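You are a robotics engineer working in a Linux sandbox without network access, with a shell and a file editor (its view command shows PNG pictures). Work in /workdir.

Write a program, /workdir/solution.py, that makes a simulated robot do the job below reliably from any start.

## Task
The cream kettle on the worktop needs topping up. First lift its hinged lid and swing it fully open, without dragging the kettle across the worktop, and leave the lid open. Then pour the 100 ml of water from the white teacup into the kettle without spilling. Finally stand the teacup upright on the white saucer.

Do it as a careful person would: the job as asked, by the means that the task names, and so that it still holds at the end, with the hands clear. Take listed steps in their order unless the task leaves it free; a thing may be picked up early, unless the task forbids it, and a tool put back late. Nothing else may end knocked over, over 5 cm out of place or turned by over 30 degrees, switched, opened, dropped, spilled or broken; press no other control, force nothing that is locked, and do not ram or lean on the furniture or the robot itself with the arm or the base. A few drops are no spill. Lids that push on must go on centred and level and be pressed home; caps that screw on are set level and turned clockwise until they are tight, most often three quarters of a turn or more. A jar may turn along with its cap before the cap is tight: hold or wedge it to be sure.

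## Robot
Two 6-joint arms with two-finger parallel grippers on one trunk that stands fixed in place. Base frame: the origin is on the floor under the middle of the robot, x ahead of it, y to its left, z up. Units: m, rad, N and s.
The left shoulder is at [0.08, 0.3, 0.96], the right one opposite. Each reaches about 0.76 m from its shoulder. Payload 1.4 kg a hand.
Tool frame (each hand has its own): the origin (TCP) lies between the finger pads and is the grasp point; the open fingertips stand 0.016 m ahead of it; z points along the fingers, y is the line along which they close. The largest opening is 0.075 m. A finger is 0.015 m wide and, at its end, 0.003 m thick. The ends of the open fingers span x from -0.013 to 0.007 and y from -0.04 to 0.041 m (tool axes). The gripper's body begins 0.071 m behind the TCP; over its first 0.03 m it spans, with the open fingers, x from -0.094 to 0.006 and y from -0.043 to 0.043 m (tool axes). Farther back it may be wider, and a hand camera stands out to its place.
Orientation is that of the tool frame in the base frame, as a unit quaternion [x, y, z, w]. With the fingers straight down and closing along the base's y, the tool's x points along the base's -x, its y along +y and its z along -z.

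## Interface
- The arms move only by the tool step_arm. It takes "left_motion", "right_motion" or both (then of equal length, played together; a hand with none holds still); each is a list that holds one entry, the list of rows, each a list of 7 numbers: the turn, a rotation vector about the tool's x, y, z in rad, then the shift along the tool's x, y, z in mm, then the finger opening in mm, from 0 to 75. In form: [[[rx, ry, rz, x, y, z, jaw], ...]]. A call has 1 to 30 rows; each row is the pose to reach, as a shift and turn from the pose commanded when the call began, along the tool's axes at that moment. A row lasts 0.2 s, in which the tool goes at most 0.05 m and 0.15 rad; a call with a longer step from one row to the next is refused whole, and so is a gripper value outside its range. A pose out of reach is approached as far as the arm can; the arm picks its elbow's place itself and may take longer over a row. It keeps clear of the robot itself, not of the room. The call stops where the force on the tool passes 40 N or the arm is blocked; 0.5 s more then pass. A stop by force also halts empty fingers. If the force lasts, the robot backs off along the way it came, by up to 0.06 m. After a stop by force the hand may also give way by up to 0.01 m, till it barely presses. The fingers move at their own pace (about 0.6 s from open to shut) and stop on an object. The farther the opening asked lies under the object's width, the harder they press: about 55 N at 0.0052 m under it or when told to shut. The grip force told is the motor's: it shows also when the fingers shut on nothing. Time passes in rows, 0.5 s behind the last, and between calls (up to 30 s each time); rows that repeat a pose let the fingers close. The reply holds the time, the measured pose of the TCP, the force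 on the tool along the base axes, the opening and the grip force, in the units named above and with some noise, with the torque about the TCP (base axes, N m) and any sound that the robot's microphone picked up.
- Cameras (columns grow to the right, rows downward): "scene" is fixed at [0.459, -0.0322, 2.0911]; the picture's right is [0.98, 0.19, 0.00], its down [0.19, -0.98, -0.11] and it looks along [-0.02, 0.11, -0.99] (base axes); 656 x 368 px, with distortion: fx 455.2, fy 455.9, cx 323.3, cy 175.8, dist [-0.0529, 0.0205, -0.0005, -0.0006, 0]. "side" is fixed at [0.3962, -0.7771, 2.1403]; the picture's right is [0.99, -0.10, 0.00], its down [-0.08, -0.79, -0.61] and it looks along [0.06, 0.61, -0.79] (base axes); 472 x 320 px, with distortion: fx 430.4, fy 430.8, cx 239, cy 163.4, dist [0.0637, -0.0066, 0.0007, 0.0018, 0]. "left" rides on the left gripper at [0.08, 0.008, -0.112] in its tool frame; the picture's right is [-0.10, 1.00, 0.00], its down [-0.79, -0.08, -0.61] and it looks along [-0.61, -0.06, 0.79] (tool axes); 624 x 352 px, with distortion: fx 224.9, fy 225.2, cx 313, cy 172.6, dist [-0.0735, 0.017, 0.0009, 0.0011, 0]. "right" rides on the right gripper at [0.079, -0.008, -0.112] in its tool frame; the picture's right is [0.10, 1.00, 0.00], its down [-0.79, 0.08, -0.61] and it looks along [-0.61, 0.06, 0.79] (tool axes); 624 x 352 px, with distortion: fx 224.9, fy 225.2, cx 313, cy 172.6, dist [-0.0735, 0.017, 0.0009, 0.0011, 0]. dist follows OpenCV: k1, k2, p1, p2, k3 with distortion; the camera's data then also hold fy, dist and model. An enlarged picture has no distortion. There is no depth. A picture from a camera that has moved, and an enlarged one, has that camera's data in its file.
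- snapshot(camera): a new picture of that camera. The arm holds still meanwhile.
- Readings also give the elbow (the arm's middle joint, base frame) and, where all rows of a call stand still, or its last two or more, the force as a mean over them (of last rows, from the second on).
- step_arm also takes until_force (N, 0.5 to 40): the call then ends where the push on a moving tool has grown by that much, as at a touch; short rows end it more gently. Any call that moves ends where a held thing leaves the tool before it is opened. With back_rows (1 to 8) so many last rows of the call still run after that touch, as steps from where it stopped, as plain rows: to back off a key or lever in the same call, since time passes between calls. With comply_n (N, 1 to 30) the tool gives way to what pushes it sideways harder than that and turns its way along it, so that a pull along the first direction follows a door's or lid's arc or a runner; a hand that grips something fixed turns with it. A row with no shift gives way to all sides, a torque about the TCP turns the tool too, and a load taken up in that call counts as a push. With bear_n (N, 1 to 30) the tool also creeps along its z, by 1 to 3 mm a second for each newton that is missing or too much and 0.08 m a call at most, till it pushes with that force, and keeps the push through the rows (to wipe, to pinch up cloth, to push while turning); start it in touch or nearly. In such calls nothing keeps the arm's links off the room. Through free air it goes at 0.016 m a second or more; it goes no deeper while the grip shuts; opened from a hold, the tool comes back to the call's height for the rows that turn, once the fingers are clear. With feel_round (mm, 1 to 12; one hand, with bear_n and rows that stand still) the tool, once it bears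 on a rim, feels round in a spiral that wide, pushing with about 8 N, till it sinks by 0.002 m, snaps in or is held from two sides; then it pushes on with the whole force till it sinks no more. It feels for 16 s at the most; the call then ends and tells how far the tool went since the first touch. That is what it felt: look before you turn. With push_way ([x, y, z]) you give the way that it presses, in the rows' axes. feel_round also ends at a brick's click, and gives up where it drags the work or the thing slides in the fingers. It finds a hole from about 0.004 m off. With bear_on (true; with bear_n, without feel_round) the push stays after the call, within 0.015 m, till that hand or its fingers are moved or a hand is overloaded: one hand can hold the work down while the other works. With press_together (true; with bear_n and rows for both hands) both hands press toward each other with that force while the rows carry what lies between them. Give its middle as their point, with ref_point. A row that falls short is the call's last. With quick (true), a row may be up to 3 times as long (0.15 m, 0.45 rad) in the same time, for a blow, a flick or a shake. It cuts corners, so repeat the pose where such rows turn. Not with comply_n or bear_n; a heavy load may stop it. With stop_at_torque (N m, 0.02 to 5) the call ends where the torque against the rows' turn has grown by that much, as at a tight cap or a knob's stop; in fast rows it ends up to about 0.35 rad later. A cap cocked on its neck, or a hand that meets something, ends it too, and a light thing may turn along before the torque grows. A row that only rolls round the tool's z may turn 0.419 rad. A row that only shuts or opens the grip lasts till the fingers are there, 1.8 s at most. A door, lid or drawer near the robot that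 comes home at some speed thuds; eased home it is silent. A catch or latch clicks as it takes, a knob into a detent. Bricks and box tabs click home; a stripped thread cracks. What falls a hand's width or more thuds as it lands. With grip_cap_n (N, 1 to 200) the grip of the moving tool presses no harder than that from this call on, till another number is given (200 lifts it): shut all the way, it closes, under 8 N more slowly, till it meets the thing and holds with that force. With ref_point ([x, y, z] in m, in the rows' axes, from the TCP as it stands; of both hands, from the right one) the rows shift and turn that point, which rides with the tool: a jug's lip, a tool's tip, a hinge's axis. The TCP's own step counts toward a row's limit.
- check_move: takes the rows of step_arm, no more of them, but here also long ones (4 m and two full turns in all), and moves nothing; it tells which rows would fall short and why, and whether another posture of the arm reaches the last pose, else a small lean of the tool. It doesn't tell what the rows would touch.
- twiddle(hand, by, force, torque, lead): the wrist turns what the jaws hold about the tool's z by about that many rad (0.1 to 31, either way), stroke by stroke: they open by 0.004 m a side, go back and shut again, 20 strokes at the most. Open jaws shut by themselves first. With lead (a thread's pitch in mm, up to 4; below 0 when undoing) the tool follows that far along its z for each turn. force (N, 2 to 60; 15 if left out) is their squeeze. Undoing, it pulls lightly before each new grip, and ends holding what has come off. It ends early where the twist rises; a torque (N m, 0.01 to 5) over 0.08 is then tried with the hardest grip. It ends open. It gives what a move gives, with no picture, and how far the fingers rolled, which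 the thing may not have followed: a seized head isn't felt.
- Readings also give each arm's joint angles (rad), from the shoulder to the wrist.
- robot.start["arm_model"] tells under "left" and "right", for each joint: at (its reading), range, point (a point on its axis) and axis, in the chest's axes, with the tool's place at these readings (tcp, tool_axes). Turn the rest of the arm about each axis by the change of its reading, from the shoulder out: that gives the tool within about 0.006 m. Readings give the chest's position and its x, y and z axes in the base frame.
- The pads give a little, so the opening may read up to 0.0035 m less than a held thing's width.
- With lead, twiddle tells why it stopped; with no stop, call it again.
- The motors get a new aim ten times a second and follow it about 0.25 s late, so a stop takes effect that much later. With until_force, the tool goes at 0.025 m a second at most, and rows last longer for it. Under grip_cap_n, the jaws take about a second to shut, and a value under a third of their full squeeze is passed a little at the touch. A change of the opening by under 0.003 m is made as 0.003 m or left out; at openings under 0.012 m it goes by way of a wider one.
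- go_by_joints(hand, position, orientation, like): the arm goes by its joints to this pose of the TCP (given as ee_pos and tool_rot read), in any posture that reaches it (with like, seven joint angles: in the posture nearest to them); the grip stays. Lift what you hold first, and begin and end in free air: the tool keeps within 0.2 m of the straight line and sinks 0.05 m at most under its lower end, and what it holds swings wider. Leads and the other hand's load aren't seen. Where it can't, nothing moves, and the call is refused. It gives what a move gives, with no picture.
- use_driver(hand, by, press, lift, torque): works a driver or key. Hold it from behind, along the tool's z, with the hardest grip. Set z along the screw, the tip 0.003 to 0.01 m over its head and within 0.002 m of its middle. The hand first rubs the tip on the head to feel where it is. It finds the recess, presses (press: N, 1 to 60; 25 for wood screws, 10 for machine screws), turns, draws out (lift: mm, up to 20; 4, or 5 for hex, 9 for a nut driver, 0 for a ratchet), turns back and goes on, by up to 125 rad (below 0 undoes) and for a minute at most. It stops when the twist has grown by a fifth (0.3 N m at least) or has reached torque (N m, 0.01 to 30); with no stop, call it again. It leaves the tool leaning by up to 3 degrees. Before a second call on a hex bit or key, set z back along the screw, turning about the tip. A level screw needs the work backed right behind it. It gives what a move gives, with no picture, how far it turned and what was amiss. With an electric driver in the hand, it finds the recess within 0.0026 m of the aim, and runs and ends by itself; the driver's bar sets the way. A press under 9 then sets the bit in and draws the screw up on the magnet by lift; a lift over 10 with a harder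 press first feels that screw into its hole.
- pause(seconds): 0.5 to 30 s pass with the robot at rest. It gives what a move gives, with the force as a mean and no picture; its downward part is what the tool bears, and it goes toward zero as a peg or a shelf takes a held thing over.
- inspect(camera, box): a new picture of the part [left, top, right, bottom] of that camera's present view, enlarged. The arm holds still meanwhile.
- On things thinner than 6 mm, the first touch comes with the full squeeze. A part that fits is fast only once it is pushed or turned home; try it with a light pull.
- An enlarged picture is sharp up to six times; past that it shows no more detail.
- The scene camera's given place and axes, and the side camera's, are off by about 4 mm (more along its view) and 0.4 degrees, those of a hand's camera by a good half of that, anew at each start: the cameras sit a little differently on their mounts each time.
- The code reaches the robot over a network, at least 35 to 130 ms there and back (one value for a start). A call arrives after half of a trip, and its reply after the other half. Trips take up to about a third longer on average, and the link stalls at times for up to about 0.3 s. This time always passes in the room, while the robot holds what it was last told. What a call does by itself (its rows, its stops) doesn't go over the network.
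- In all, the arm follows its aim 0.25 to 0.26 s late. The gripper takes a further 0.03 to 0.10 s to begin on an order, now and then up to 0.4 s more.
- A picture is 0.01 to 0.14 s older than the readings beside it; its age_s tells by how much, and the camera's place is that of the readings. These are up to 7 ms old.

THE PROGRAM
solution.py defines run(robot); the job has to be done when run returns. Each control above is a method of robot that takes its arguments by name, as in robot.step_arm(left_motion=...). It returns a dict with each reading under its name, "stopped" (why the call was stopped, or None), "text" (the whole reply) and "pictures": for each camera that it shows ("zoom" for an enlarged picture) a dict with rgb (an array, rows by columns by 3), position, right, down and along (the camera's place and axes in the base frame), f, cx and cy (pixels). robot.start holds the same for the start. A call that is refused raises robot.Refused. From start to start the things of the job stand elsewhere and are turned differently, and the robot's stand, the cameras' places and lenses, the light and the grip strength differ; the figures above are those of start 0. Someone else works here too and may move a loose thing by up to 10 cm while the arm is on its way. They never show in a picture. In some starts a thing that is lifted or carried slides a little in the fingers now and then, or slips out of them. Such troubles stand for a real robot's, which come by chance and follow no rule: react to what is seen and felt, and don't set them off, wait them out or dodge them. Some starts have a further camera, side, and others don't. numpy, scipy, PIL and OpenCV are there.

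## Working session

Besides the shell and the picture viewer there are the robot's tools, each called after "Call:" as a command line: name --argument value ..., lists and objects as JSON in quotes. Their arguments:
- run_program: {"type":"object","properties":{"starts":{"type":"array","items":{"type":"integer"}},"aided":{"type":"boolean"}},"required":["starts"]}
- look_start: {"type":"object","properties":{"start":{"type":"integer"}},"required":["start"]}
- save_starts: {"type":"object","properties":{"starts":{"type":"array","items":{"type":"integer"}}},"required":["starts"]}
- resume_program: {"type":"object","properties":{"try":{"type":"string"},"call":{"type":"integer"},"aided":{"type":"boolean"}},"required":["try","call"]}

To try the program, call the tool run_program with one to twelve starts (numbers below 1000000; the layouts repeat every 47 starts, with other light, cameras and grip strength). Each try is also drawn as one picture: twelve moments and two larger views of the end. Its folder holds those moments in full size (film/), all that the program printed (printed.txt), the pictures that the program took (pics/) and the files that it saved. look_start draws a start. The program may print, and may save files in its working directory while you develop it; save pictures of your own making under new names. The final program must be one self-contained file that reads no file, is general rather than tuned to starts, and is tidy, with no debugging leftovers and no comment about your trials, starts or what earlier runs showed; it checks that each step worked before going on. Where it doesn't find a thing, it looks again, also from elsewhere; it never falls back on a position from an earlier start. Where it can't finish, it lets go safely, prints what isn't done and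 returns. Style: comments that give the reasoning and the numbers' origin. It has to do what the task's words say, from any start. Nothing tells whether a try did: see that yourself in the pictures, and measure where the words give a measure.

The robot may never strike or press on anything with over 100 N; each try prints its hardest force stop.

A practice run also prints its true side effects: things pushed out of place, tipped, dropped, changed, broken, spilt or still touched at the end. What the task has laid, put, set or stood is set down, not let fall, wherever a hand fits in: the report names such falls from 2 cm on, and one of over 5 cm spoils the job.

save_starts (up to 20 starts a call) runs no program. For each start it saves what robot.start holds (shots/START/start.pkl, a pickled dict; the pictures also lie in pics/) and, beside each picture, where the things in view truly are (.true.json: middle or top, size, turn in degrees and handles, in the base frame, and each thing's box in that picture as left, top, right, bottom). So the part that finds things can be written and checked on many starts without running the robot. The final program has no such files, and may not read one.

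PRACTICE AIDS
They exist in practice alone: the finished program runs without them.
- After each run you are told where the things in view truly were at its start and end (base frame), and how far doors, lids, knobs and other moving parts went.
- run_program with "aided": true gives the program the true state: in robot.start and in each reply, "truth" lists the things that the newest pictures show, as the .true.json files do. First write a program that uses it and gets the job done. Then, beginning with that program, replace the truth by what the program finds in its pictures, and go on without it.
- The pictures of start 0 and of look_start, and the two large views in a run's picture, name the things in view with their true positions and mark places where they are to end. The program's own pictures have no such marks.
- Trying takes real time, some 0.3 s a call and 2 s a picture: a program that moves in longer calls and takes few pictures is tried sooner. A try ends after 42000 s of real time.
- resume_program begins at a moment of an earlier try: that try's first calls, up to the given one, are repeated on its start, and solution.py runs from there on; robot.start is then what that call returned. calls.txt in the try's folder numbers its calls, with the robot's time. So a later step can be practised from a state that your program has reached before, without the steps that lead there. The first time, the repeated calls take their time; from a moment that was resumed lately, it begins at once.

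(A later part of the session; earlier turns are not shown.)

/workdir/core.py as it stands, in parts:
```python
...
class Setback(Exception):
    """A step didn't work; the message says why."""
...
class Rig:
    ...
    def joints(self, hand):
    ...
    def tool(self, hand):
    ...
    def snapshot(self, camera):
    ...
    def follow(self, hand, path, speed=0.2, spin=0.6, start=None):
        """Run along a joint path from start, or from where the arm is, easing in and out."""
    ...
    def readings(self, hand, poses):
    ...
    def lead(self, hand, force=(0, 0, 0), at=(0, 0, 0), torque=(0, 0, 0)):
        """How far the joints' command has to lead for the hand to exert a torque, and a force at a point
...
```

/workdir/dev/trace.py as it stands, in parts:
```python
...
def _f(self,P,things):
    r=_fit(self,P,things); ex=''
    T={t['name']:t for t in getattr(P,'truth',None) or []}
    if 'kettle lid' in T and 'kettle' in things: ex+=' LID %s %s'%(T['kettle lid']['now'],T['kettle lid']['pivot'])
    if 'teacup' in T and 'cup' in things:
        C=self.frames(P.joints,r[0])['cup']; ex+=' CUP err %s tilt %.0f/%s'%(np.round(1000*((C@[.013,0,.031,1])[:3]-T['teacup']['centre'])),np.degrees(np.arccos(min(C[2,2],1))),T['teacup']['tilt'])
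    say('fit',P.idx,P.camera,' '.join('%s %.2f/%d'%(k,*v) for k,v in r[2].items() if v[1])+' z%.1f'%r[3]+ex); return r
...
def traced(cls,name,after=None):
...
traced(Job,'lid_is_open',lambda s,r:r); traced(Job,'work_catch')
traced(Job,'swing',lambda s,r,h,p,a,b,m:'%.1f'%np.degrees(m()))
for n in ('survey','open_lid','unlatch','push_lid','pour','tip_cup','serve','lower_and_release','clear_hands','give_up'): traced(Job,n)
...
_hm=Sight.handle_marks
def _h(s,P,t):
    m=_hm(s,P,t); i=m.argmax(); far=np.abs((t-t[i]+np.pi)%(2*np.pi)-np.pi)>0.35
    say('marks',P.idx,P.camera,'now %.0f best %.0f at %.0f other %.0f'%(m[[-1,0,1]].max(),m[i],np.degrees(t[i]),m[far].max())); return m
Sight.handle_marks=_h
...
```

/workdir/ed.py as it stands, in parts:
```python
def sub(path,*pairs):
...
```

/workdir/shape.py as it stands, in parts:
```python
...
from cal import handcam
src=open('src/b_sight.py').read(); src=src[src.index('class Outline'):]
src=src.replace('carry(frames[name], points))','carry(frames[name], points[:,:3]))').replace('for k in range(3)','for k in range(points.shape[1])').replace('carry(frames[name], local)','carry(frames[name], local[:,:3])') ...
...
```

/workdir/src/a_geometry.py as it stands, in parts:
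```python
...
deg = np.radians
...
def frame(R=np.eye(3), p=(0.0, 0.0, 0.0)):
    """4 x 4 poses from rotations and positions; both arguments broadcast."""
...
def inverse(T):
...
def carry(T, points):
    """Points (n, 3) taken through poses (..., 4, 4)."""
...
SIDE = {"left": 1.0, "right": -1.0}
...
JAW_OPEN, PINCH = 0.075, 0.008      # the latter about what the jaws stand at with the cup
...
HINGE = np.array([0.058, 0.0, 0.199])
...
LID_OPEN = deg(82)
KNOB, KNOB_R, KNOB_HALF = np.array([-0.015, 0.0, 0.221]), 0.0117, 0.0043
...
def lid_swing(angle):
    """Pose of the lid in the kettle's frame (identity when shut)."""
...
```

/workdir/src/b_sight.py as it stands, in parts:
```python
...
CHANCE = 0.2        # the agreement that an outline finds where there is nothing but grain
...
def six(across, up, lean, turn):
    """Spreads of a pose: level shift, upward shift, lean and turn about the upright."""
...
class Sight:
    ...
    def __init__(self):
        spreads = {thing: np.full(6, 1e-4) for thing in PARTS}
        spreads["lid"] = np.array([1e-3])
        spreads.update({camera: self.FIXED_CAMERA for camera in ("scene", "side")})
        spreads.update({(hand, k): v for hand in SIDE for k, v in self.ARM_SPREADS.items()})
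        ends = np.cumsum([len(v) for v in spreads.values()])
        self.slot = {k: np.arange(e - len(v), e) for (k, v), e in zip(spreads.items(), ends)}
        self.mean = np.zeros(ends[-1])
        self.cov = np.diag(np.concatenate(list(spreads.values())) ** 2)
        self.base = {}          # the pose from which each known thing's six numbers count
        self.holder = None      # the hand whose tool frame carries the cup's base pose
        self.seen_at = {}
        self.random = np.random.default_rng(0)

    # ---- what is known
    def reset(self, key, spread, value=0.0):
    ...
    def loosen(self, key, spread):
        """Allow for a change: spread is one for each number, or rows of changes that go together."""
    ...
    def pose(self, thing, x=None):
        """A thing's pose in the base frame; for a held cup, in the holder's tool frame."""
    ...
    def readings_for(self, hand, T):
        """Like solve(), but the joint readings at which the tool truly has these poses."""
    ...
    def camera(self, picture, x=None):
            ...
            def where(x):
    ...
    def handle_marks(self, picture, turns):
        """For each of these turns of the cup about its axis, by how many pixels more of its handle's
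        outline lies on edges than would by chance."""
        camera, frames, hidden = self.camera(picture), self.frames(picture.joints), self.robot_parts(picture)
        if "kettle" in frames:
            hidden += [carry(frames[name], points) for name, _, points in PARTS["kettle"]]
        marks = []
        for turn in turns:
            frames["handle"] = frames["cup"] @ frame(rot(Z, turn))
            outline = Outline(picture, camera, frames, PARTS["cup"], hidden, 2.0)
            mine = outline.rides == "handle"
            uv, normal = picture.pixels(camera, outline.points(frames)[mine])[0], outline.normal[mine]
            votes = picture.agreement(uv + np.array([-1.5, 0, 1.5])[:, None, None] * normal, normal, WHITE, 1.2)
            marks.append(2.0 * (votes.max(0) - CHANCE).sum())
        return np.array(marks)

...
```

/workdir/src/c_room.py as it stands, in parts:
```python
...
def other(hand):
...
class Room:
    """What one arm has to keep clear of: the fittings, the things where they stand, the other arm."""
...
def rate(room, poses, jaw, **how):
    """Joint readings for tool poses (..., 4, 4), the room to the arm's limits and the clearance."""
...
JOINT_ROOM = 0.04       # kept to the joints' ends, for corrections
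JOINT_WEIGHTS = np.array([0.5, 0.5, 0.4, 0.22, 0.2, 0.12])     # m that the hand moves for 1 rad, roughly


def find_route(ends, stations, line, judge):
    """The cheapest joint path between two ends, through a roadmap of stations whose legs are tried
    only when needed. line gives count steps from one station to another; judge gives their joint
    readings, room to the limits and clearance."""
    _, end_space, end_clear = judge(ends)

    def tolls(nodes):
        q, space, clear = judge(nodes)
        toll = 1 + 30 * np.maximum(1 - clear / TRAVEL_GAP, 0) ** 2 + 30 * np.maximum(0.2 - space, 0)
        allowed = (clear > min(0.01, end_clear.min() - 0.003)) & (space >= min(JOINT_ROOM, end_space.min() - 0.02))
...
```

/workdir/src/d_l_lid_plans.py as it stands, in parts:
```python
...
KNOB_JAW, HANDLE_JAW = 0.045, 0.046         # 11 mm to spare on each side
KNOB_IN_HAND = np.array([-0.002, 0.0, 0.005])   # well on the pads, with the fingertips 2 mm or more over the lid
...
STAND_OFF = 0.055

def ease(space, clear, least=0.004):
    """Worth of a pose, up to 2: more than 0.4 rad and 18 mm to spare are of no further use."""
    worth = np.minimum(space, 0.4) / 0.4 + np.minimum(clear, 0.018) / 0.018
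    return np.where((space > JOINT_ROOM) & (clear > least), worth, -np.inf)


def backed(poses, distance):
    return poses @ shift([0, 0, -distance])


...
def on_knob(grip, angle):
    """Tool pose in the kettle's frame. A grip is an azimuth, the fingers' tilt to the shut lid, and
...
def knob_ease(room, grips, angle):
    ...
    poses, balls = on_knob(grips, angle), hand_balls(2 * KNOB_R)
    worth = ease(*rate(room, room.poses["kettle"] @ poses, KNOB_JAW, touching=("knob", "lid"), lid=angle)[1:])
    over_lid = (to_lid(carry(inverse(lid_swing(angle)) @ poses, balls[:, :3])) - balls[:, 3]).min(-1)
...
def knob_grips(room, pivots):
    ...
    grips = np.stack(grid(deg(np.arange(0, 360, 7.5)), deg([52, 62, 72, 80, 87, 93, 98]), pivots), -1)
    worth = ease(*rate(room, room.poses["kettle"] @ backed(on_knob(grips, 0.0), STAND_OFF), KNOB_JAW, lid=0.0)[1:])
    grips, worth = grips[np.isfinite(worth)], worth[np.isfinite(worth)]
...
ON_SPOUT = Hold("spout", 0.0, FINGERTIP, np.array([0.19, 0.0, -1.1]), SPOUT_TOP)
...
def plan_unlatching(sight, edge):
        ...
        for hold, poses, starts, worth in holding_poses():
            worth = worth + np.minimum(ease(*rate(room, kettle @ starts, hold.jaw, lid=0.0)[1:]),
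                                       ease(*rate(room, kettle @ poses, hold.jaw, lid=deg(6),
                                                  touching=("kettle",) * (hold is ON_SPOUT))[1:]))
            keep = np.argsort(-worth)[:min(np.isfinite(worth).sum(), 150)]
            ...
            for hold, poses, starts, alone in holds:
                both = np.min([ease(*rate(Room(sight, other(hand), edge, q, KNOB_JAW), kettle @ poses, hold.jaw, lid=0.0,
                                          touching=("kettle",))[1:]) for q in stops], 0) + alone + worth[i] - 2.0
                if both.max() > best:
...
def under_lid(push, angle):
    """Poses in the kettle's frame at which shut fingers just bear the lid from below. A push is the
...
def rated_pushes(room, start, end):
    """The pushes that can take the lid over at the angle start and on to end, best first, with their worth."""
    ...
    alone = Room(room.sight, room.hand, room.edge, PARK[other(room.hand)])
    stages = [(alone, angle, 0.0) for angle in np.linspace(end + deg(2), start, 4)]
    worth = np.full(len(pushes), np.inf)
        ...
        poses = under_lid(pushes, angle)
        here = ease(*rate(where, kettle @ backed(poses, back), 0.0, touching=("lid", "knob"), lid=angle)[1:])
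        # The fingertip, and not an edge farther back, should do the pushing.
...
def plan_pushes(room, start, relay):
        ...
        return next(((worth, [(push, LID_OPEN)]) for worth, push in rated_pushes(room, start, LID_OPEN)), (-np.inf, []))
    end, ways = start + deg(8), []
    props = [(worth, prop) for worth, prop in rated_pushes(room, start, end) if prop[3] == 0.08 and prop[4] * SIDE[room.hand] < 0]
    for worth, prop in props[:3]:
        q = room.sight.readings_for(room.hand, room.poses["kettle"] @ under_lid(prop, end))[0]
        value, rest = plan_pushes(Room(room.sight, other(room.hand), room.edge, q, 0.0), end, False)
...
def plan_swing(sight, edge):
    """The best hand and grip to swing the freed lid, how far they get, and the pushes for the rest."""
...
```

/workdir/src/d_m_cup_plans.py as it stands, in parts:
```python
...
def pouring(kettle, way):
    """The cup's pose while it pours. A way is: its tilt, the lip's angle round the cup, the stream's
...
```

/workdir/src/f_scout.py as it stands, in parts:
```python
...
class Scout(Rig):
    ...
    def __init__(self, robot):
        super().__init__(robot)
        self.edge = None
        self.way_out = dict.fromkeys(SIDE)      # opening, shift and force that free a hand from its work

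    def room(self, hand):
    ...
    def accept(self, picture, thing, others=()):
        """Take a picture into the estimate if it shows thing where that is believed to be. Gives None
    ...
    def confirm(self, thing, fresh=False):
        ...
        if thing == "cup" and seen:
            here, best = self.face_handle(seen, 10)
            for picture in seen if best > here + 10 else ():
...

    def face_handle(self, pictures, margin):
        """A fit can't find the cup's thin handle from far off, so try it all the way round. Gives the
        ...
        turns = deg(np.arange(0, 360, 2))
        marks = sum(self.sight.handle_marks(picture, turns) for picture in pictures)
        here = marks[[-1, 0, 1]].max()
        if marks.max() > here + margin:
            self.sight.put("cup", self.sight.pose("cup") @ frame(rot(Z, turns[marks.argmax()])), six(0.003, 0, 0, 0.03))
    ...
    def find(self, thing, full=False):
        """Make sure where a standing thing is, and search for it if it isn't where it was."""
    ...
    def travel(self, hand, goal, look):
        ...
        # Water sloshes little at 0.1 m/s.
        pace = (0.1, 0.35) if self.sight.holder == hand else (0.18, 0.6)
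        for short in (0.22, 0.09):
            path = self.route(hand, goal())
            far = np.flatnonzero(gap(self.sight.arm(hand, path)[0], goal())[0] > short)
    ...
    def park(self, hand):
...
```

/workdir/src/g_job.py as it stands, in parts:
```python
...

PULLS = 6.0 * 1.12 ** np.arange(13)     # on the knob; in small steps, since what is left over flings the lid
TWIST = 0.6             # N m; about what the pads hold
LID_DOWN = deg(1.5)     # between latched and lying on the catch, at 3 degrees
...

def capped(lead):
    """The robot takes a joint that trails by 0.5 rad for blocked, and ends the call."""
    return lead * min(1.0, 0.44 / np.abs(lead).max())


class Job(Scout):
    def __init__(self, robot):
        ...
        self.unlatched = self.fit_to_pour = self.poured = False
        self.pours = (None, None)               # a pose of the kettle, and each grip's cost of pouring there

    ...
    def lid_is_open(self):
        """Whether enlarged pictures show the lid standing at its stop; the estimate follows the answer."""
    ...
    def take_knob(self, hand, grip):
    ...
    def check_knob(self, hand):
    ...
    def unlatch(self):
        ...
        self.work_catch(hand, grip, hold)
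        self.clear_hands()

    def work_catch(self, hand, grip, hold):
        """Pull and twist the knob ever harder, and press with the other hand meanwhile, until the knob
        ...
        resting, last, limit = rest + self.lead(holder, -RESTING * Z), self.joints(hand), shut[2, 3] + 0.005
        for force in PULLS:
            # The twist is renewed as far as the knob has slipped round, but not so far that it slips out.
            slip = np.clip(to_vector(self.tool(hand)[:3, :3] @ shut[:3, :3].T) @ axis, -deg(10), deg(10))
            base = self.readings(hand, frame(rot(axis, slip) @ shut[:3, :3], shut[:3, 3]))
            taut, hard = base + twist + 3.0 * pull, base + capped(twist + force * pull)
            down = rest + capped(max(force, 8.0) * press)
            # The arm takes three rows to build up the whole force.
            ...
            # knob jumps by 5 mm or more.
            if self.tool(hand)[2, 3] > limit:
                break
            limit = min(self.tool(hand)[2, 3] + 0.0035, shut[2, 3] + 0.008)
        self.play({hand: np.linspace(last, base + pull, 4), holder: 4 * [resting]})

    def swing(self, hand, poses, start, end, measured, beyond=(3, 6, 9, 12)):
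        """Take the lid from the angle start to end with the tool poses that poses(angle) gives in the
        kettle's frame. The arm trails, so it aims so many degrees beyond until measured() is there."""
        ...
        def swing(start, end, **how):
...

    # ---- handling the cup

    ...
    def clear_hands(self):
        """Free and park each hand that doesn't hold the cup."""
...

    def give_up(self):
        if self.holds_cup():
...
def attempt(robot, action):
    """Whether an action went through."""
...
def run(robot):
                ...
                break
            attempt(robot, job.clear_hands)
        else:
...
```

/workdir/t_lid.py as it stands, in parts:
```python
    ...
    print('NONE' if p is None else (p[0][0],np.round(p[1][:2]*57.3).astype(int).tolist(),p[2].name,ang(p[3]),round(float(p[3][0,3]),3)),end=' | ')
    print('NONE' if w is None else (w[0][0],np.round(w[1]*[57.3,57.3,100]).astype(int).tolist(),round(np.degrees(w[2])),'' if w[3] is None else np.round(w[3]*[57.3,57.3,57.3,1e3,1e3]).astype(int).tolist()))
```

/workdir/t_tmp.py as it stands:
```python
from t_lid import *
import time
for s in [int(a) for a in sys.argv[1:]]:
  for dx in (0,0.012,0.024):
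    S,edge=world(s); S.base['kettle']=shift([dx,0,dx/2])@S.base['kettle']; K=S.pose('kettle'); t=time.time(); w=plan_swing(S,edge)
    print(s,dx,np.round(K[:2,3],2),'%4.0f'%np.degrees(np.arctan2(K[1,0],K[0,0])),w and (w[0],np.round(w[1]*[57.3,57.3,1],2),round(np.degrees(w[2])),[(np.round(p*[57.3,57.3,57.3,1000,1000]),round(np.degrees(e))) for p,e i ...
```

```bash
cd /workdir && cat src/d_m_cup_plans.py; sed -n 185,270p src/c_room.py
```

```text
# ---------------------------------------------------------------------------- choosing how to handle the cup
# The cup is wider than the hand opens. It pours well only when held by its handle, which may point
# anywhere, so it is first turned or moved by the rim, one finger inside and one outside, where that
# is needed. "held" is always the cup's pose in the tool frame.

RIM_JAW, CUP_HANDLE_JAW = 0.03, 0.036       # 12 mm or more to spare on each side
RIM_DEPTH = 0.021       # of the fingertip under the rim; the water stands about 26 mm under it
WALL_SLOPE = np.arctan2(CUP_R - CUP_PROFILE[-2][0], CUP_TOP - CUP_PROFILE[-2][1])
LIFT = 0.045            # straight up and down at each end of a carry
TURNS = deg(np.arange(0, 360, 15))
EXTRA_MOVE = 2.0        # the price of setting the cup down on the way, in the units of ease()
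POUR_TILTS = deg([16, 30, 45, 60, 76, 93])      # the wall slopes down to the lip from 86 degrees on
DRY_TILT = deg(20)      # 100 ml reach the lip at about 34 degrees
MOUTH = np.array([-0.004, 0.0, KETTLE_TOP])     # the middle of what the open lid leaves free

# The tool's pose in the cup's frame and the pose it comes from, the opening on the way, the least
# and most that the shut jaws should read, the steps of TURNS round the cup at which it may be used.
Grip = namedtuple("Grip", "tool start jaw width places price")


def rim_grip(side, tilt):
    height = CUP_TOP - RIM_DEPTH + 0.016 * np.cos(tilt) + 0.006 * np.sin(tilt)
    tool = frame(rot(Y, WALL_SLOPE) @ aim(side * np.pi / 2, tilt, 0.0), [CUP_R - 0.003, 0.0, height])
    balls = hand_balls(RIM_JAW)
    spare = (to_cup_handle(carry(frame(rot(Z, TURNS)) @ tool, balls[:, :3])) - balls[:, 3]).min(-1)
    return Grip(tool, raised(tool, LIFT), RIM_JAW, (0.001, 0.012), np.flatnonzero(spare > 0.012), 0.3)


def handle_grip(tilt, price):
    """The handle lies between the pads, and the fingers end 3 mm from the wall."""
    tool = frame(aim(np.pi, tilt, 0.0), [0.0635, 0.0, 0.047])
    return Grip(tool, backed(tool, STAND_OFF), CUP_HANDLE_JAW, (0.007, 0.015), np.array([0]), price)


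# Flatter fingers reach farther over the kettle. Beyond 59 degrees the hand's camera would meet the
# worktop, so the flattest grip works only where it hangs over the front edge.
POURING_GRIPS = [handle_grip(deg(48), 0.0), handle_grip(deg(59), 0.0), handle_grip(deg(75), 0.3)]
CUP_GRIPS = POURING_GRIPS + [rim_grip(side, deg(tilt)) for side in (1, -1) for tilt in (26, 40, 52)]


def standing_cost(room, cups, tool, grip):
    """Cost of the hand's being at the pose tool on cups that stand at these poses, of coming there and
    of lifting them."""
    worth = np.full(cups.shape[:-2], 2.0)
    for pose in (tool, raised(tool, LIFT), tool @ inverse(grip.tool) @ grip.start):
        alive = np.isfinite(worth)
        worth[alive] = np.minimum(worth[alive], ease(*rate(room, cups[alive] @ pose, grip.jaw)[1:]))
    return 2.0 - worth


class CupPlan:
    """The cheapest chains of picks and set-downs, by value iteration over places and headings.
    The first place is where the cup stands or was taken from, the second the saucer."""

    def __init__(self, sight, edge, cup, pour_costs=None):
        self.rooms = {hand: Room(sight, hand, edge, PARK[other(hand)]) for hand in SIDE}
        for room in self.rooms.values():
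            room.poses.pop("cup", None)
        # Free places lie well on the worktop, in front of what stands at its back and short of the sink.
        feet = block(edge + np.array([0.065, 0.1, 0.14, 0.18, 0.22]), np.arange(-0.3, 0.31, 0.05), (WORKTOP,))
        feet = np.r_[[cup[:3, 3], well(sight)], feet]
        stands = frame(rot(Z, np.arctan2(cup[1, 0], cup[0, 0]) + TURNS), feet[:, None])
        spare = room.distance(carry(stands, CUP_BALLS[:, :3]), ("worktop",)) - CUP_BALLS[:, 3]
        crowding = np.where(spare.min(-1) > 0.022, 12 * np.maximum(0.045 - spare.min(-1), 0), np.inf)
        crowding[1] = 0.0
        keep = np.isfinite(crowding).any(1) | (np.arange(len(feet)) == 0)
        self.stands, self.crowding = stands[keep], crowding[keep]
        self.ways = [(hand, kind, standing_cost(self.rooms[hand], self.stands, grip.tool, grip))
                     for hand in SIDE for kind, grip in enumerate(CUP_GRIPS)]
        self.cost = np.full(self.crowding.shape, np.inf)
        self.cost[1] = 0.0
        onward = self.iterate({}, self.crowding)
        if pour_costs:
            # The full cup stays off the saucer; a pour also pays for the way on from it to the saucer.
            self.cost[:] = self.crowding[1] = np.inf
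            self.iterate({key: cost + onward[key + (0,)] for key, cost in pour_costs.items()}, self.crowding)

    def iterate(self, endings, crowding):
        """Fills cost, the price of the rest of the job from each stand, and picks, the ways to begin."""
        onward = {}
        for _ in range(3):
            self.picks = []
            for hand, kind, at in self.ways:
                for place in CUP_GRIPS[kind].places:
                    here, ending = np.roll(at, -place, 1), endings.get((hand, kind), np.inf)
                    rest = onward[hand, kind, place] = min(ending, EXTRA_MOVE + (here + crowding + self.cost).min())
                    total = here + CUP_GRIPS[kind].price + rest
                    self.cost = np.minimum(self.cost, total)
                    self.picks += [(total[0, 0], hand, kind, place, rest == ending)] * bool(total[0, 0] < np.inf)
        self.picks.sort()
        return onward

    def set_downs(self, hand, grip, held, now):
        """Where to stand the held cup, best first; of two equal places the nearer one."""
        total = standing_cost(self.rooms[hand], self.stands, inverse(held), grip) + self.crowding + self.cost
        distance, angle = gap(self.stands, now)
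        total += 2.0 * distance + 0.1 * angle
        order = np.argsort(total, axis=None)[:np.isfinite(total).sum()]
        return self.stands.reshape(-1, 4, 4)[order]


def well(sight):
    return sight.pose("saucer")[:3, 3] + WELL_FLOOR * Z


def pouring(kettle, way):
    """The cup's pose while it pours. A way is: its tilt, the lip's angle round the cup, the stream's
    direction, the shift (x, y) of where the stream lands, and the cup's height over the kettle."""
    way = np.asarray(way)
    tilt, lip, azimuth = way[..., 0], way[..., 1], way[..., 2]
    radii, heights = np.array(CUP_PROFILE).T
    hang = ((CUP_TOP - heights) * np.cos(tilt)[..., None] - (CUP_R - radii) * np.sin(tilt)[..., None]).max(-1)
    # The first drops run back along the cup's wall, so the lip is set a little beyond the middle.
    place = carry(kettle, MOUTH[None])[0] + 0.004 * heading(azimuth) + way[..., 3:] + hang[..., None] * Z
    return (frame(rot(Z, azimuth) @ rot(Y, tilt) @ rot(Z, -lip), place)
            @ shift(-CUP_R * heading(lip) - CUP_TOP * Z))


def pour_stage(room, held, tilt, lip, azimuth):
    """For each lip and direction, the best way at this tilt, its joint readings and its cost."""
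    kettle = room.poses["kettle"]
    inward = unit((ARM_FOOT * [1, SIDE[room.hand], 1] - kettle[:3, 3]) * [1, 1, 0])
    off_lid = -kettle[:3, 0]
    shifts = [(0, 0), (0.012, 0), (0, 0.012), (0.022, 0), (0.015, 0.015), (0, 0.022), (0.032, 0), (0.022, 0.022)]
    wet = tilt > DRY_TILT
    shifts += [(0.05, 0), (0.07, 0), (0.045, 0.03)] * (not wet)
    shifts = [a * inward + b * off_lid + c * Z for a, b in shifts for c in (0.016, 0.028, 0.045)]
    shifts = [s for s in shifts if not wet or np.hypot(*s[:2]) < 0.0335]
    price = [(np.hypot(*s[:2]) / (0.028 if wet else 0.09)) ** 2 + 12 * (s[2] - 0.016) for s in shifts]
    ways, joints, cost = np.zeros((len(lip), 6)), np.zeros((len(lip), 6)), np.full(len(lip), np.inf)
    for k in np.argsort(price):
        i = np.flatnonzero(cost > price[k] + 0.15)
        tried = np.c_[np.full(len(i), tilt), lip[i], azimuth[i], np.tile(shifts[k], (len(i), 1))]
        q, space, clear = rate(room, pouring(kettle, tried) @ inverse(held), PINCH, cup=held)
        total = price[k] + 2.0 - ease(space, clear, 0.008)
        better = total < cost[i]
        ways[i[better]], joints[i[better]], cost[i[better]] = tried[better], q[better], total[better]
    return ways[cost < np.inf], joints[cost < np.inf], cost[cost < np.inf]


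def plan_pour(room, held):
    """The cost and the ways, one for each of POUR_TILTS, of the best pour with the cup held like this."""
    fingers = inverse(held)[:2, 3]
    lips = deg(np.arange(45, 316, 15))      # the water keeps off the handle and the fingers
    lips = lips[np.cos(lips - np.arctan2(fingers[1], fingers[0])) < np.cos(deg(44))]
    lip, azimuth = grid(lips, deg(np.arange(0, 360, 10)))
    paths = None
    for tilt in POUR_TILTS:
        ways, joints, cost = pour_stage(room, held, tilt, lip, azimuth)
        if paths is not None and len(ways):
            turn = (ways[:, None, 1:3] - paths[:, -1, 1:3] + np.pi) % (2 * np.pi) - np.pi
            steps = np.abs(joints[:, None] - last_joints).max(-1)
            # A lip that wanders swirls the water, and a stream that swings is harder to aim.
            totals = last_cost + 1.5 * (turn ** 2).sum(-1) + 0.8 * steps ** 2 + np.where(steps > 0.9, np.inf, 0)
            source, rows = totals.argmin(1), np.arange(len(ways))
            ways[:, 1:3] = paths[source, -1, 1:3] + turn[rows, source]
            paths, cost = np.concatenate([paths[source], ways[:, None]], 1), cost + totals[rows, source]
        elif len(ways):
            paths = ways[:, None]
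        if not np.isfinite(cost).any():
            return np.inf, None
        last_joints, last_cost = joints, cost
    return cost.min(), paths[cost.argmin()]

def find_route(ends, stations, line, judge):
    """The cheapest joint path between two ends, through a roadmap of stations whose legs are tried
    only when needed. line gives count steps from one station to another; judge gives their joint
    readings, room to the limits and clearance."""
    _, end_space, end_clear = judge(ends)

    def tolls(nodes):
        q, space, clear = judge(nodes)
        toll = 1 + 30 * np.maximum(1 - clear / TRAVEL_GAP, 0) ** 2 + 30 * np.maximum(0.2 - space, 0)
        allowed = (clear > min(0.01, end_clear.min() - 0.003)) & (space >= min(JOINT_ROOM, end_space.min() - 0.02))
        return q, np.where(allowed, toll, np.inf)

    def leg(a, b, length):
        path, toll = tolls(line(a, b, int(length / 0.012) + 3))
        steps = np.linalg.norm(np.diff(path, axis=0) * JOINT_WEIGHTS, axis=1)
        return path, steps.sum() * toll.mean() + 1e-6 if steps.max() < 0.06 else np.inf

    length = np.linalg.norm(np.diff(judge(ends)[0], axis=0) * JOINT_WEIGHTS)
    path, price = leg(*ends, length)
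    if price < 1.3 * length + 0.02:
        return path
    nodes = np.concatenate([ends, stations[np.isfinite(tolls(stations)[1])][:600]])
    q, toll = tolls(nodes)
    lengths = cdist(q * JOINT_WEIGHTS, q * JOINT_WEIGHTS)
    prices = lengths * np.minimum(toll[:, None], toll) + 0.01
    linked = lengths.argsort(1).argsort(1) < np.where(np.arange(len(q)) < 2, 50, 14)[:, None]
    linked[0, 1] = True
    legs, found = {}, None
    for _ in range(250):
        total, before = dijkstra(np.where(linked | linked.T, prices, np.inf), indices=1, return_predecessors=True)
        if not np.isfinite(total[0]):
            break
        chain = [0]
        while chain[-1] != 1:
            chain.append(before[chain[-1]])
        untried = [pair for pair in zip(chain, chain[1:]) if pair not in legs]
        for a, b in untried:
            path, prices[a, b] = leg(nodes[a], nodes[b], lengths[a, b])
            legs[a, b], legs[b, a], prices[b, a] = path, path[::-1], prices[a, b]
        if not untried:
            found = np.concatenate([legs[pair] for pair in zip(chain, chain[1:])])
            if linked[np.ix_(chain, chain)].all():
                break
            linked[np.ix_(chain, chain)] = True     # look for short cuts
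    return found


def scatter(count):
    """Shares of the way and scales for random stations, which lie closer at the ends, where it is tight."""
    random = np.random.default_rng(1)
    share = np.clip(random.uniform(-0.35, 1.35, (count, 1)), 0, 1)
    scale = np.where((share == 0) | (share == 1), random.uniform(0.2, 1.0, (count, 1)), 1.0)
    return share, scale * random.normal(0, 1, (count, 6))


def free_route(room, start, goal, jaw):
    """Joint path of an empty hand."""
    def judge(q):
        space = np.minimum(q - JOINT_LOW, JOINT_HIGH - q).min(-1)
        return q, np.minimum(space, q[:, 2] - FOREARM_BEND - LEAST_ELBOW), room.clearance(q, jaw)

    share, noise = scatter(1200)
    stations = start + share * (goal - start) + noise * [0.25, 0.35, 0.3, 0.3, 0.25, 0.25]
    return find_route(np.array([start, goal]), stations, np.linspace, judge)


def cup_route(room, held, start, goal):
    """Joint path that carries the cup between two poses and tilts it no more than they do."""
    def judge(cups):
        return rate(room, cups @ inverse(held), PINCH, cup=held)

    # The stations' headings follow the joints, since the shorter way round may be past the wrist's end.
    share, noise = scatter(2400)
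    q = judge(np.array([start, goal]))[0]
    swept = forward(room.hand, q[0] + share * (q[1] - q[0]))[0] @ held
    yaws = np.arctan2(swept[:, 1, 0] - swept[:, 0, 1], swept[:, 0, 0] + swept[:, 1, 1]) + 0.35 * noise[:, 3]
    ups = unit(Z + np.maximum(1 - 2 * share, 0) * (start[:3, 2] - Z) + np.maximum(2 * share - 1, 0) * (goal[:3, 2] - Z))
    places = start[:3, 3] + share * (goal[:3, 3] - start[:3, 3]) + noise[:, :3] * [0.09, 0.09, 0.06]
    stations = frame(from_vector(np.cross(Z, ups)) @ rot(Z, yaws), places)
    return find_route(np.array([start, goal]), stations, between, judge)
```

```bash
cd /workdir && cat > /tmp/e2.py <<'EOF'
import sys,re; sys.path.insert(0,'/workdir')
from ed import sub
sub('src/b_sight.py',
("        self.seen_at = {}\n","        self.seen_at = {}\n        self.failed_aims = []   # hands and joint readings that led to a setback\n"),
('''        """For each of these turns of the cup about its axis, by how many pixels more of its handle's
        outline lies on edges than would by chance."""''','''        """For each of these turns of the cup about its axis, by how many pixels more of its handle's
        outline lies on edges than would by chance, and how many are in view."""'''),
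("            marks.append(2.0 * (votes.max(0) - CHANCE).sum())\n        return np.array(marks)","            marks.append(((votes.max(0) - CHANCE).sum(), len(uv)))\n        return 2.0 * np.transpose(marks)"))
sub('src/c_room.py',
('''JOINT_WEIGHTS = np.array([0.5, 0.5, 0.4, 0.22, 0.2, 0.12])     # m that the hand moves for 1 rad, roughly
''','''JOINT_WEIGHTS = np.array([0.5, 0.5, 0.4, 0.22, 0.2, 0.12])     # m that the hand moves for 1 rad, roughly


def ease(room, poses, jaw, least=0.004, **how):
    """Worth of tool poses, up to 2: more than 0.4 rad and 18 mm to spare are of no further use.
    Postures like those that have failed are worth less, so that a new try goes another way."""
    q, space, clear = rate(room, poses, jaw, **how)
    worth = np.minimum(space, 0.4) / 0.4 + np.minimum(clear, 0.018) / 0.018
    for hand, failed in room.sight.failed_aims:
        worth = worth - 0.4 * (hand == room.hand) * (np.abs(q - failed).max(-1) < 0.2)
    return np.where((space > JOINT_ROOM) & (clear > least), worth, -np.inf)
'''))
s=open('src/d_l_lid_plans.py').read()
a=s.index('def ease('); b=s.index('def backed(')
s=s[:a]+s[b:]
open('src/d_l_lid_plans.py','w').write(s)
sub('src/d_l_lid_plans.py',
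('ease(*rate(room, room.poses["kettle"] @ poses, KNOB_JAW, touching=("knob", "lid"), lid=angle)[1:])','ease(room, room.poses["kettle"] @ poses, KNOB_JAW, touching=("knob", "lid"), lid=angle)'),
('ease(*rate(room, room.poses["kettle"] @ backed(on_knob(grips, 0.0), STAND_OFF), KNOB_JAW, lid=0.0)[1:])','ease(room, room.poses["kettle"] @ backed(on_knob(grips, 0.0), STAND_OFF), KNOB_JAW, lid=0.0)'),
('''np.minimum(ease(*rate(room, kettle @ starts, hold.jaw, lid=0.0)[1:]),
                                       ease(*rate(room, kettle @ poses, hold.jaw, lid=deg(6),
                                                  touching=("kettle",) * (hold is ON_SPOUT))[1:]))''',
'''np.minimum(ease(room, kettle @ starts, hold.jaw, lid=0.0),
                                       ease(room, kettle @ poses, hold.jaw, lid=deg(6), touching=("kettle",) * (hold is ON_SPOUT)))'''),
('''np.min([ease(*rate(Room(sight, other(hand), edge, q, KNOB_JAW), kettle @ poses, hold.jaw, lid=0.0,
                                          touching=("kettle",))[1:]) for q in stops], 0) + alone + worth[i] - 2.0''',
'''np.min([ease(Room(sight, other(hand), edge, q, KNOB_JAW), kettle @ poses, hold.jaw, lid=0.0,
                                    touching=("kettle",)) for q in stops], 0) + alone + worth[i] - 2.0'''),
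('ease(*rate(where, kettle @ backed(poses, back), 0.0, touching=("lid", "knob"), lid=angle)[1:])','ease(where, kettle @ backed(poses, back), 0.0, touching=("lid", "knob"), lid=angle)'),
('np.linspace(end + deg(2), start, 4)','np.linspace(end, start, 4)'),
('''    end, ways = start + deg(8), []
    props = [(worth, prop) for worth, prop in rated_pushes(room, start, end) if prop[3] == 0.08 and prop[4] * SIDE[room.hand] < 0]
    for worth, prop in props[:3]:
''','''    end, ways = start + deg(8), []
    # The best prop for each side of the lid is tried.
    for worth, prop in {prop[4]: (worth, prop) for worth, prop in rated_pushes(room, start, end)[::-1]}.values():
'''))
sub('src/d_m_cup_plans.py',
('ease(*rate(room, cups[alive] @ pose, grip.jaw)[1:])','ease(room, cups[alive] @ pose, grip.jaw)'),
('''        q, space, clear = rate(room, pouring(kettle, tried) @ inverse(held), PINCH, cup=held)
        total = price[k] + 2.0 - ease(space, clear, 0.008)
        better = total < cost[i]
        ways[i[better]], joints[i[better]], cost[i[better]] = tried[better], q[better], total[better]
    return ways[cost < np.inf], joints[cost < np.inf], cost[cost < np.inf]''',
'''        total = price[k] + 2.0 - ease(room, pouring(kettle, tried) @ inverse(held), PINCH, 0.008, cup=held)
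        better = total < cost[i]
        ways[i[better]], cost[i[better]] = tried[better], total[better]
    ways, cost = ways[cost < np.inf], cost[cost < np.inf]
    return ways, room.sight.readings_for(room.hand, pouring(kettle, ways) @ inverse(held))[0], cost'''),
("    ways, joints, cost = np.zeros((len(lip), 6)), np.zeros((len(lip), 6)), np.full(len(lip), np.inf)","    ways, cost = np.zeros((len(lip), 6)), np.full(len(lip), np.inf)"))
sub('src/f_scout.py',
("        self.edge = None\n","        self.edge = self.last_aim = None\n"),
("self.face_handle(seen, 10)","self.face_handle(seen, 10, fresh)"),
('''    def face_handle(self, pictures, margin):''','''    def face_handle(self, pictures, margin, fresh=False):'''),
('''        marks = sum(self.sight.handle_marks(picture, turns) for picture in pictures)
        here = marks[[-1, 0, 1]].max()
''','''        marks, lengths = sum(self.sight.handle_marks(picture, turns) for picture in pictures)
        # A handle that was seen before gets the benefit of the doubt as far as it is hidden now.
        here = marks[[-1, 0, 1]].max() + (not fresh) * 0.2 * max(lengths[marks.argmax()] - lengths[0], 0)
'''),
('''        pace = (0.1, 0.35) if self.sight.holder == hand else (0.18, 0.6)
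''','''        pace = (0.1, 0.35) if self.sight.holder == hand else (0.18, 0.6)
        self.last_aim = (hand, self.readings(hand, goal()))
'''))
s=open('src/g_job.py').read()
a=s.index('    def swing(self'); b=s.index('    # ---- handling the cup')
s=s[:a]+'''    def swing(self, hand, poses, start, end, tries=5):
        """Take the lid from the angle start to end with the tool poses that poses(angle) gives in the
        kettle's frame. A few newtons against its stop would drag the kettle, so the last of the way is
        measured by the hand's camera. From 3 degrees short of its stop it goes home by itself."""
        angles, aim_at, before = deg(np.arange(0, 95, 0.5)), min(end, LID_OPEN - deg(8)), -np.inf
        places = np.array([poses(angle)[:3, 3] for angle in angles])
        for _ in range(tries):
            kettle = self.sight.pose("kettle")
            path = self.readings(hand, kettle @ np.array([poses(angle) for angle in np.linspace(start, aim_at, 16)]))
            self.follow(hand, path[1:], 0.03, 0.35, start=path[0])
            self.sight.reset("lid", deg(3), angles[np.linalg.norm(carry(kettle, places) - self.tool(hand)[:3, 3], axis=1).argmin()])
            self.sight.loosen("kettle", six(0.001, 0, 0, 0.01))
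            self.accept(self.snapshot(hand), "kettle")
            if self.sight.lid > end - deg(2) or self.sight.lid < before + deg(0.5):
                break
            start, aim_at, before = aim_at, aim_at + min(end - self.sight.lid, deg(10)), self.sight.lid

    def push_lid(self, hand, push, end):
        """Take the lid over from the other hand and push it on to the angle end."""
        start = self.sight.lid - deg(3)
        self.reach(hand, "kettle", backed(under_lid(push, start), STAND_OFF), under_lid(push, start), 0.0)
        self.park(other(hand))
        self.swing(hand, lambda angle: under_lid(push, angle), start, end)
        away = -0.045 * self.sight.pose("kettle")[:3, 0] if end == LID_OPEN else -STAND_OFF * self.tool(hand)[:3, 2]
        self.way_out[hand] = (0.0, away + (0.01 if end == LID_OPEN else -0.003) * Z, None)

    def open_lid(self):
        if self.lid_is_open():
            return
        if not self.unlatched:
            self.unlatch()
            self.sight.reset("lid", deg(1.5), LID_DOWN)
            self.find("kettle")
        plan = plan_swing(self.sight, self.edge)
        if not plan:
            raise Setback("no arm can swing the lid where the kettle stands")
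        hand, grip, reach, pushes = plan
        self.take_knob(hand, grip)
        # A first short way pulls with about 3 N if the catch still holds, far less than the kettle weighs.
        self.swing(hand, lambda angle: on_knob(grip, angle), self.sight.lid, deg(18), tries=1)
        self.check_knob(hand)
        if self.sight.lid < deg(9):
            self.unlatched = False
            raise Setback("the lid's catch still holds")
        self.swing(hand, lambda angle: on_knob(grip, angle), deg(18), reach)
        self.check_knob(hand)
        lid = self.sight.pose("kettle") @ lid_swing(self.sight.lid)
        self.way_out[hand] = (KNOB_JAW, 0.008 * lid[:3, 2] - STAND_OFF * self.tool(hand)[:3, 2], None)
        for push, end in pushes:
            hand = other(hand)
            self.push_lid(hand, push, end)
        self.clear_hands()
        if not self.lid_is_open():
            raise Setback("the lid didn't stay open")

'''+s[b:]
open('src/g_job.py','w').write(s)
sub('src/g_job.py',
("PULLS = 6.0 * 1.12 ** np.arange(13)     # on the knob; in small steps, since what is left over flings the lid",
 "PULLS = 6.0 * 1.15 ** np.arange(8)      # on the knob; in small steps, since what is left over flings the lid"),
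('''def capped(lead):
    """The robot takes a joint that trails by 0.5 rad for blocked, and ends the call."""
    return lead * min(1.0, 0.44 / np.abs(lead).max())
''','''def capped(lead):
    """The robot takes a joint that trails by 0.5 rad for blocked, and ends the call."""
    return lead * min(1.0, 0.46 / np.abs(lead).max())
'''),
("        self.pours = (None, None) ","        self.effort = 1.0                       # how many times PULLS the catch is tried with\n        self.pours = (None, None) "),
("        for force in PULLS:\n","        for force in self.effort * PULLS:\n"),
("base + capped(twist + force * pull)","base + twist + capped(force * pull)"),
('''            if self.tool(hand)[2, 3] > limit:
                break
            limit = min(self.tool(hand)[2, 3] + 0.0035, shut[2, 3] + 0.008)
''','''            if self.tool(hand)[2, 3] > limit:
                break
            limit = min(self.tool(hand)[2, 3] + 0.0035, shut[2, 3] + 0.008)
        else:
            # By now the twist is spent, so harder pulls need a new grip.
            self.unlatched, self.effort = False, min(2.0 * self.effort, 3.0)
'''),
("        self.clear_hands()\n\n    def work_catch","        self.clear_hands()\n\n    def work_catch"),
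('''    def give_up(self):''','''    def recover(self):
        self.sight.failed_aims += [self.last_aim] * bool(self.last_aim)
        self.last_aim = None
        self.clear_hands()

    def give_up(self):'''),
("            attempt(robot, job.clear_hands)","            attempt(robot, job.recover)"))
EOF
python /tmp/e2.py && grep -n "rate(" src/*.py
```

```text
src/b_sight.py:145:        for index, (name, tone, points, world) in enumerate(layers):
src/c_room.py:171:def rate(room, poses, jaw, **how):
src/c_room.py:189:    q, space, clear = rate(room, poses, jaw, **how)
src/c_room.py:265:        return rate(room, cups @ inverse(held), PINCH, cup=held)
src/d_m_cup_plans.py:71:                     for hand in SIDE for kind, grip in enumerate(CUP_GRIPS)]
src/d_m_cup_plans.py:74:        onward = self.iterate({}, self.crowding)
src/d_m_cup_plans.py:78:            self.iterate({key: cost + onward[key + (0,)] for key, cost in pour_costs.items()}, self.crowding)
src/d_m_cup_plans.py:80:    def iterate(self, endings, crowding):
src/f_scout.py:200:                _, space, clear = rate(self.room(hand), poses, self.jaw[hand])
src/g_job.py:262:                costs.update({(hand, k): plan_pour(room, inverse(grip.tool))[0] for k, grip in enumerate(POURING_GRIPS)})
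src/g_job.py:368:    for index, (_, step) in enumerate(steps):
```

```bash
cd /workdir && cat > /tmp/e3.py <<'EOF'
import sys,re; sys.path.insert(0,'/workdir')
from ed import sub
sub('src/g_job.py',
('''def capped(lead):
    """The robot takes a joint that trails by 0.5 rad for blocked, and ends the call."""
    return lead * min(1.0, 0.46 / np.abs(lead).max())
''','''def strength(lead, extra=0.0):
    """The most force of which lead is the lead for each newton, on top of an extra lead. The robot ends
    a call where a joint trails by 0.5 rad, or where the force with the joints' friction reads 40 N."""
    return min(np.min((0.47 - np.sign(lead) * extra) / np.maximum(np.abs(lead), 1e-6)), 28.0)
'''),
("        for force in self.effort * PULLS:\n","        # The kettle's own weight holds it down against some 5 N of the pull.\n        for force in np.minimum(self.effort * PULLS, min(strength(pull, twist), strength(press) + 5.0)):\n"),
("base + twist + capped(force * pull)","base + twist + force * pull"),
("rest + capped(max(force, 8.0) * press)","rest + np.clip(force, 8.0, strength(press)) * press"),
("            self.unlatched, self.effort = False, min(2.0 * self.effort, 3.0)\n","            self.effort = min(2.0 * self.effort, 3.0)\n"))
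sub('dev/trace.py',
("traced(Job,'swing',lambda s,r,h,p,a,b,m:'%.1f'%np.degrees(m()))","traced(Job,'swing',lambda s,r,*a:'%.1f'%np.degrees(s.sight.lid))\ndef _ka(self, hand):\n    knob = (inverse(self.sight.pose('kettle')) @ self.tool(hand) @ np.r_[KNOB_IN_HAND, 1])[:3]\n    return np.diff([np.arctan2(p[2], -p[0]) for p in (KNOB - HINGE, knob - HINGE)])[0]\nJob.knob_angle=_ka"),
("    m=_hm(s,P,t); i=","    mm=_hm(s,P,t); m=mm[0]; i="),("m[far].max())); return m","m[far].max()),'len',mm[1][[0,i]]); return mm"),
("' LID %s %s'%(T['kettle lid']['now'],","' LID %.1f/%s %s'%(np.degrees(r[0][self.slot['lid']][0]),T['kettle lid']['now'],"))
EOF
python /tmp/e3.py && sed -i 's/w\[3\] is None else np.round(w\[3\]\*\[57.3,57.3,57.3,1e3,1e3\]).astype(int).tolist()/not w[3] else [np.round(p*[57.3,57.3,57.3,1e3,1e3]).astype(int).tolist() for p,_ in w[3]]/' t_lid.py && sh mk.sh trace spy && (export OMP_NUM_THREADS=1; python t_tmp.py 34 & python t_tmp.py 29; wait) && cat t_dry.py | head -40
```

```text
29 0 [0.67 0.07]   15 ('left', array([337.52,  87.01,   0.6 ]), 23, [(array([ 38., 104., -80.,  80., -25.]), 82)]) 1s
29 0.012 [0.68 0.07]   15 ('left', array([322.52,  87.01,   0.6 ]), 23, [(array([ 38.,  92., -80.,  80., -25.]), 31), (array([-75.,  92.,  80.,  80.,  25.]), 82)]) 5s
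34 0 [0.68 0.05]   27 ('left', array([300.02,  87.01,   0.35]), 23, [(array([ 23.,  80., -80.,  80., -25.]), 31), (array([-83.,  92.,  80.,  80.,  25.]), 82)]) 6s
29 0.024 [0.69 0.07]   15 ('left', array([315.02,  87.01,   0.6 ]), 23, [(array([ 38.,  92., -80.,  80., -25.]), 31), (array([-60.,  92.,  80.,  80.,  25.]), 82)]) 3s
34 0.012 [0.7  0.05]   27 ('left', array([300.02,  87.01,   0.6 ]), 23, [(array([ 38.,  92., -80.,  80., -25.]), 31), (array([-75.,  92.,  80.,  80.,  25.]), 82)]) 5s
34 0.024 [0.71 0.05]   27 ('left', array([300.02,  87.01,   0.6 ]), 23, [(array([ 30.,  92., -80.,  80., -25.]), 31), (array([-60., 104.,  45.,  80.,  25.]), 82)]) 3s
"""Dry run of the whole job with perfect tracking and no pictures."""
from t_lid import *
import traceback
class Stub:
    class Refused(Exception): pass
    start={'pictures':{}}
    def pause(s,seconds): return {}
class Dry(Job):
    def __init__(s,n,moved=None):
        super().__init__(Stub()); S,edge=world(n); s.sight=S; s.true_edge=edge; s.log=[]; s.q={h:PARK[h].copy() for h in SIDE}; s.rows=0; s.low=9; s.jawfor=0.023; s.fixed_cameras=['x']
        if moved: moved(S,edge)
        S.front_edge=lambda p:edge; s.edge=edge
    def joints(s,h): return s.q[h]
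    def width(s,h): return s.jaw[h] or s.jawfor
    def snapshot(s,c): return None
    def find(s,*a,**k): pass
    def watch(s,h,thing,needed=True):
        if not needed: return
        s.views.append(thing)
    views=[]
    def watch_held(s,*a,**k): pass
    def lean(s,*a): pass
    def work_catch(s,h,g,hold): s.log.append('U%s%d/%d-%s'%(h[0],*np.round(g[:2]*57.3),hold.name[0]))
    def lid_is_open(s): return s.sight.lid>deg(79)
    def push_lid(s,*a): s.log.append('push'); super().push_lid(*a)
    def take_cup(s,plan):
        if plan.picks: _,h,k,p,f=plan.picks[0]; s.jawfor=0.01; s.log.append('%s%d%s'%(h[0],k,'P'*bool(f)))
        super().take_cup(plan)
    def send(s,moves,**o):
        for h,(poses,origin) in moves.items():
            if np.allclose(origin,np.eye(4)): continue
            d,a=gap(np.r_[[origin],poses[:-1]],poses); assert len(poses)<=30 and d.max()<0.05 and a.max()<0.15,(len(poses),d.max(),a.max())
            q,sp=solve(h,poses); s.q[h]=q[-1]; s.rows+=len(poses)+4
            if sp.min()<-0.02: s.log.append('[lim %.2f]'%sp.min())
def dry(n,moved=None):
    t=time.time(); j=Dry(n,moved)
    for step in (j.survey,j.open_lid,j.pour,j.serve):
        try: step()
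        except Setback as e: j.log.append('FAIL %s: %s'%(step.__name__,e)); break
        except Exception: j.log.append('CRASH '+traceback.format_exc()[-400:]); break
```

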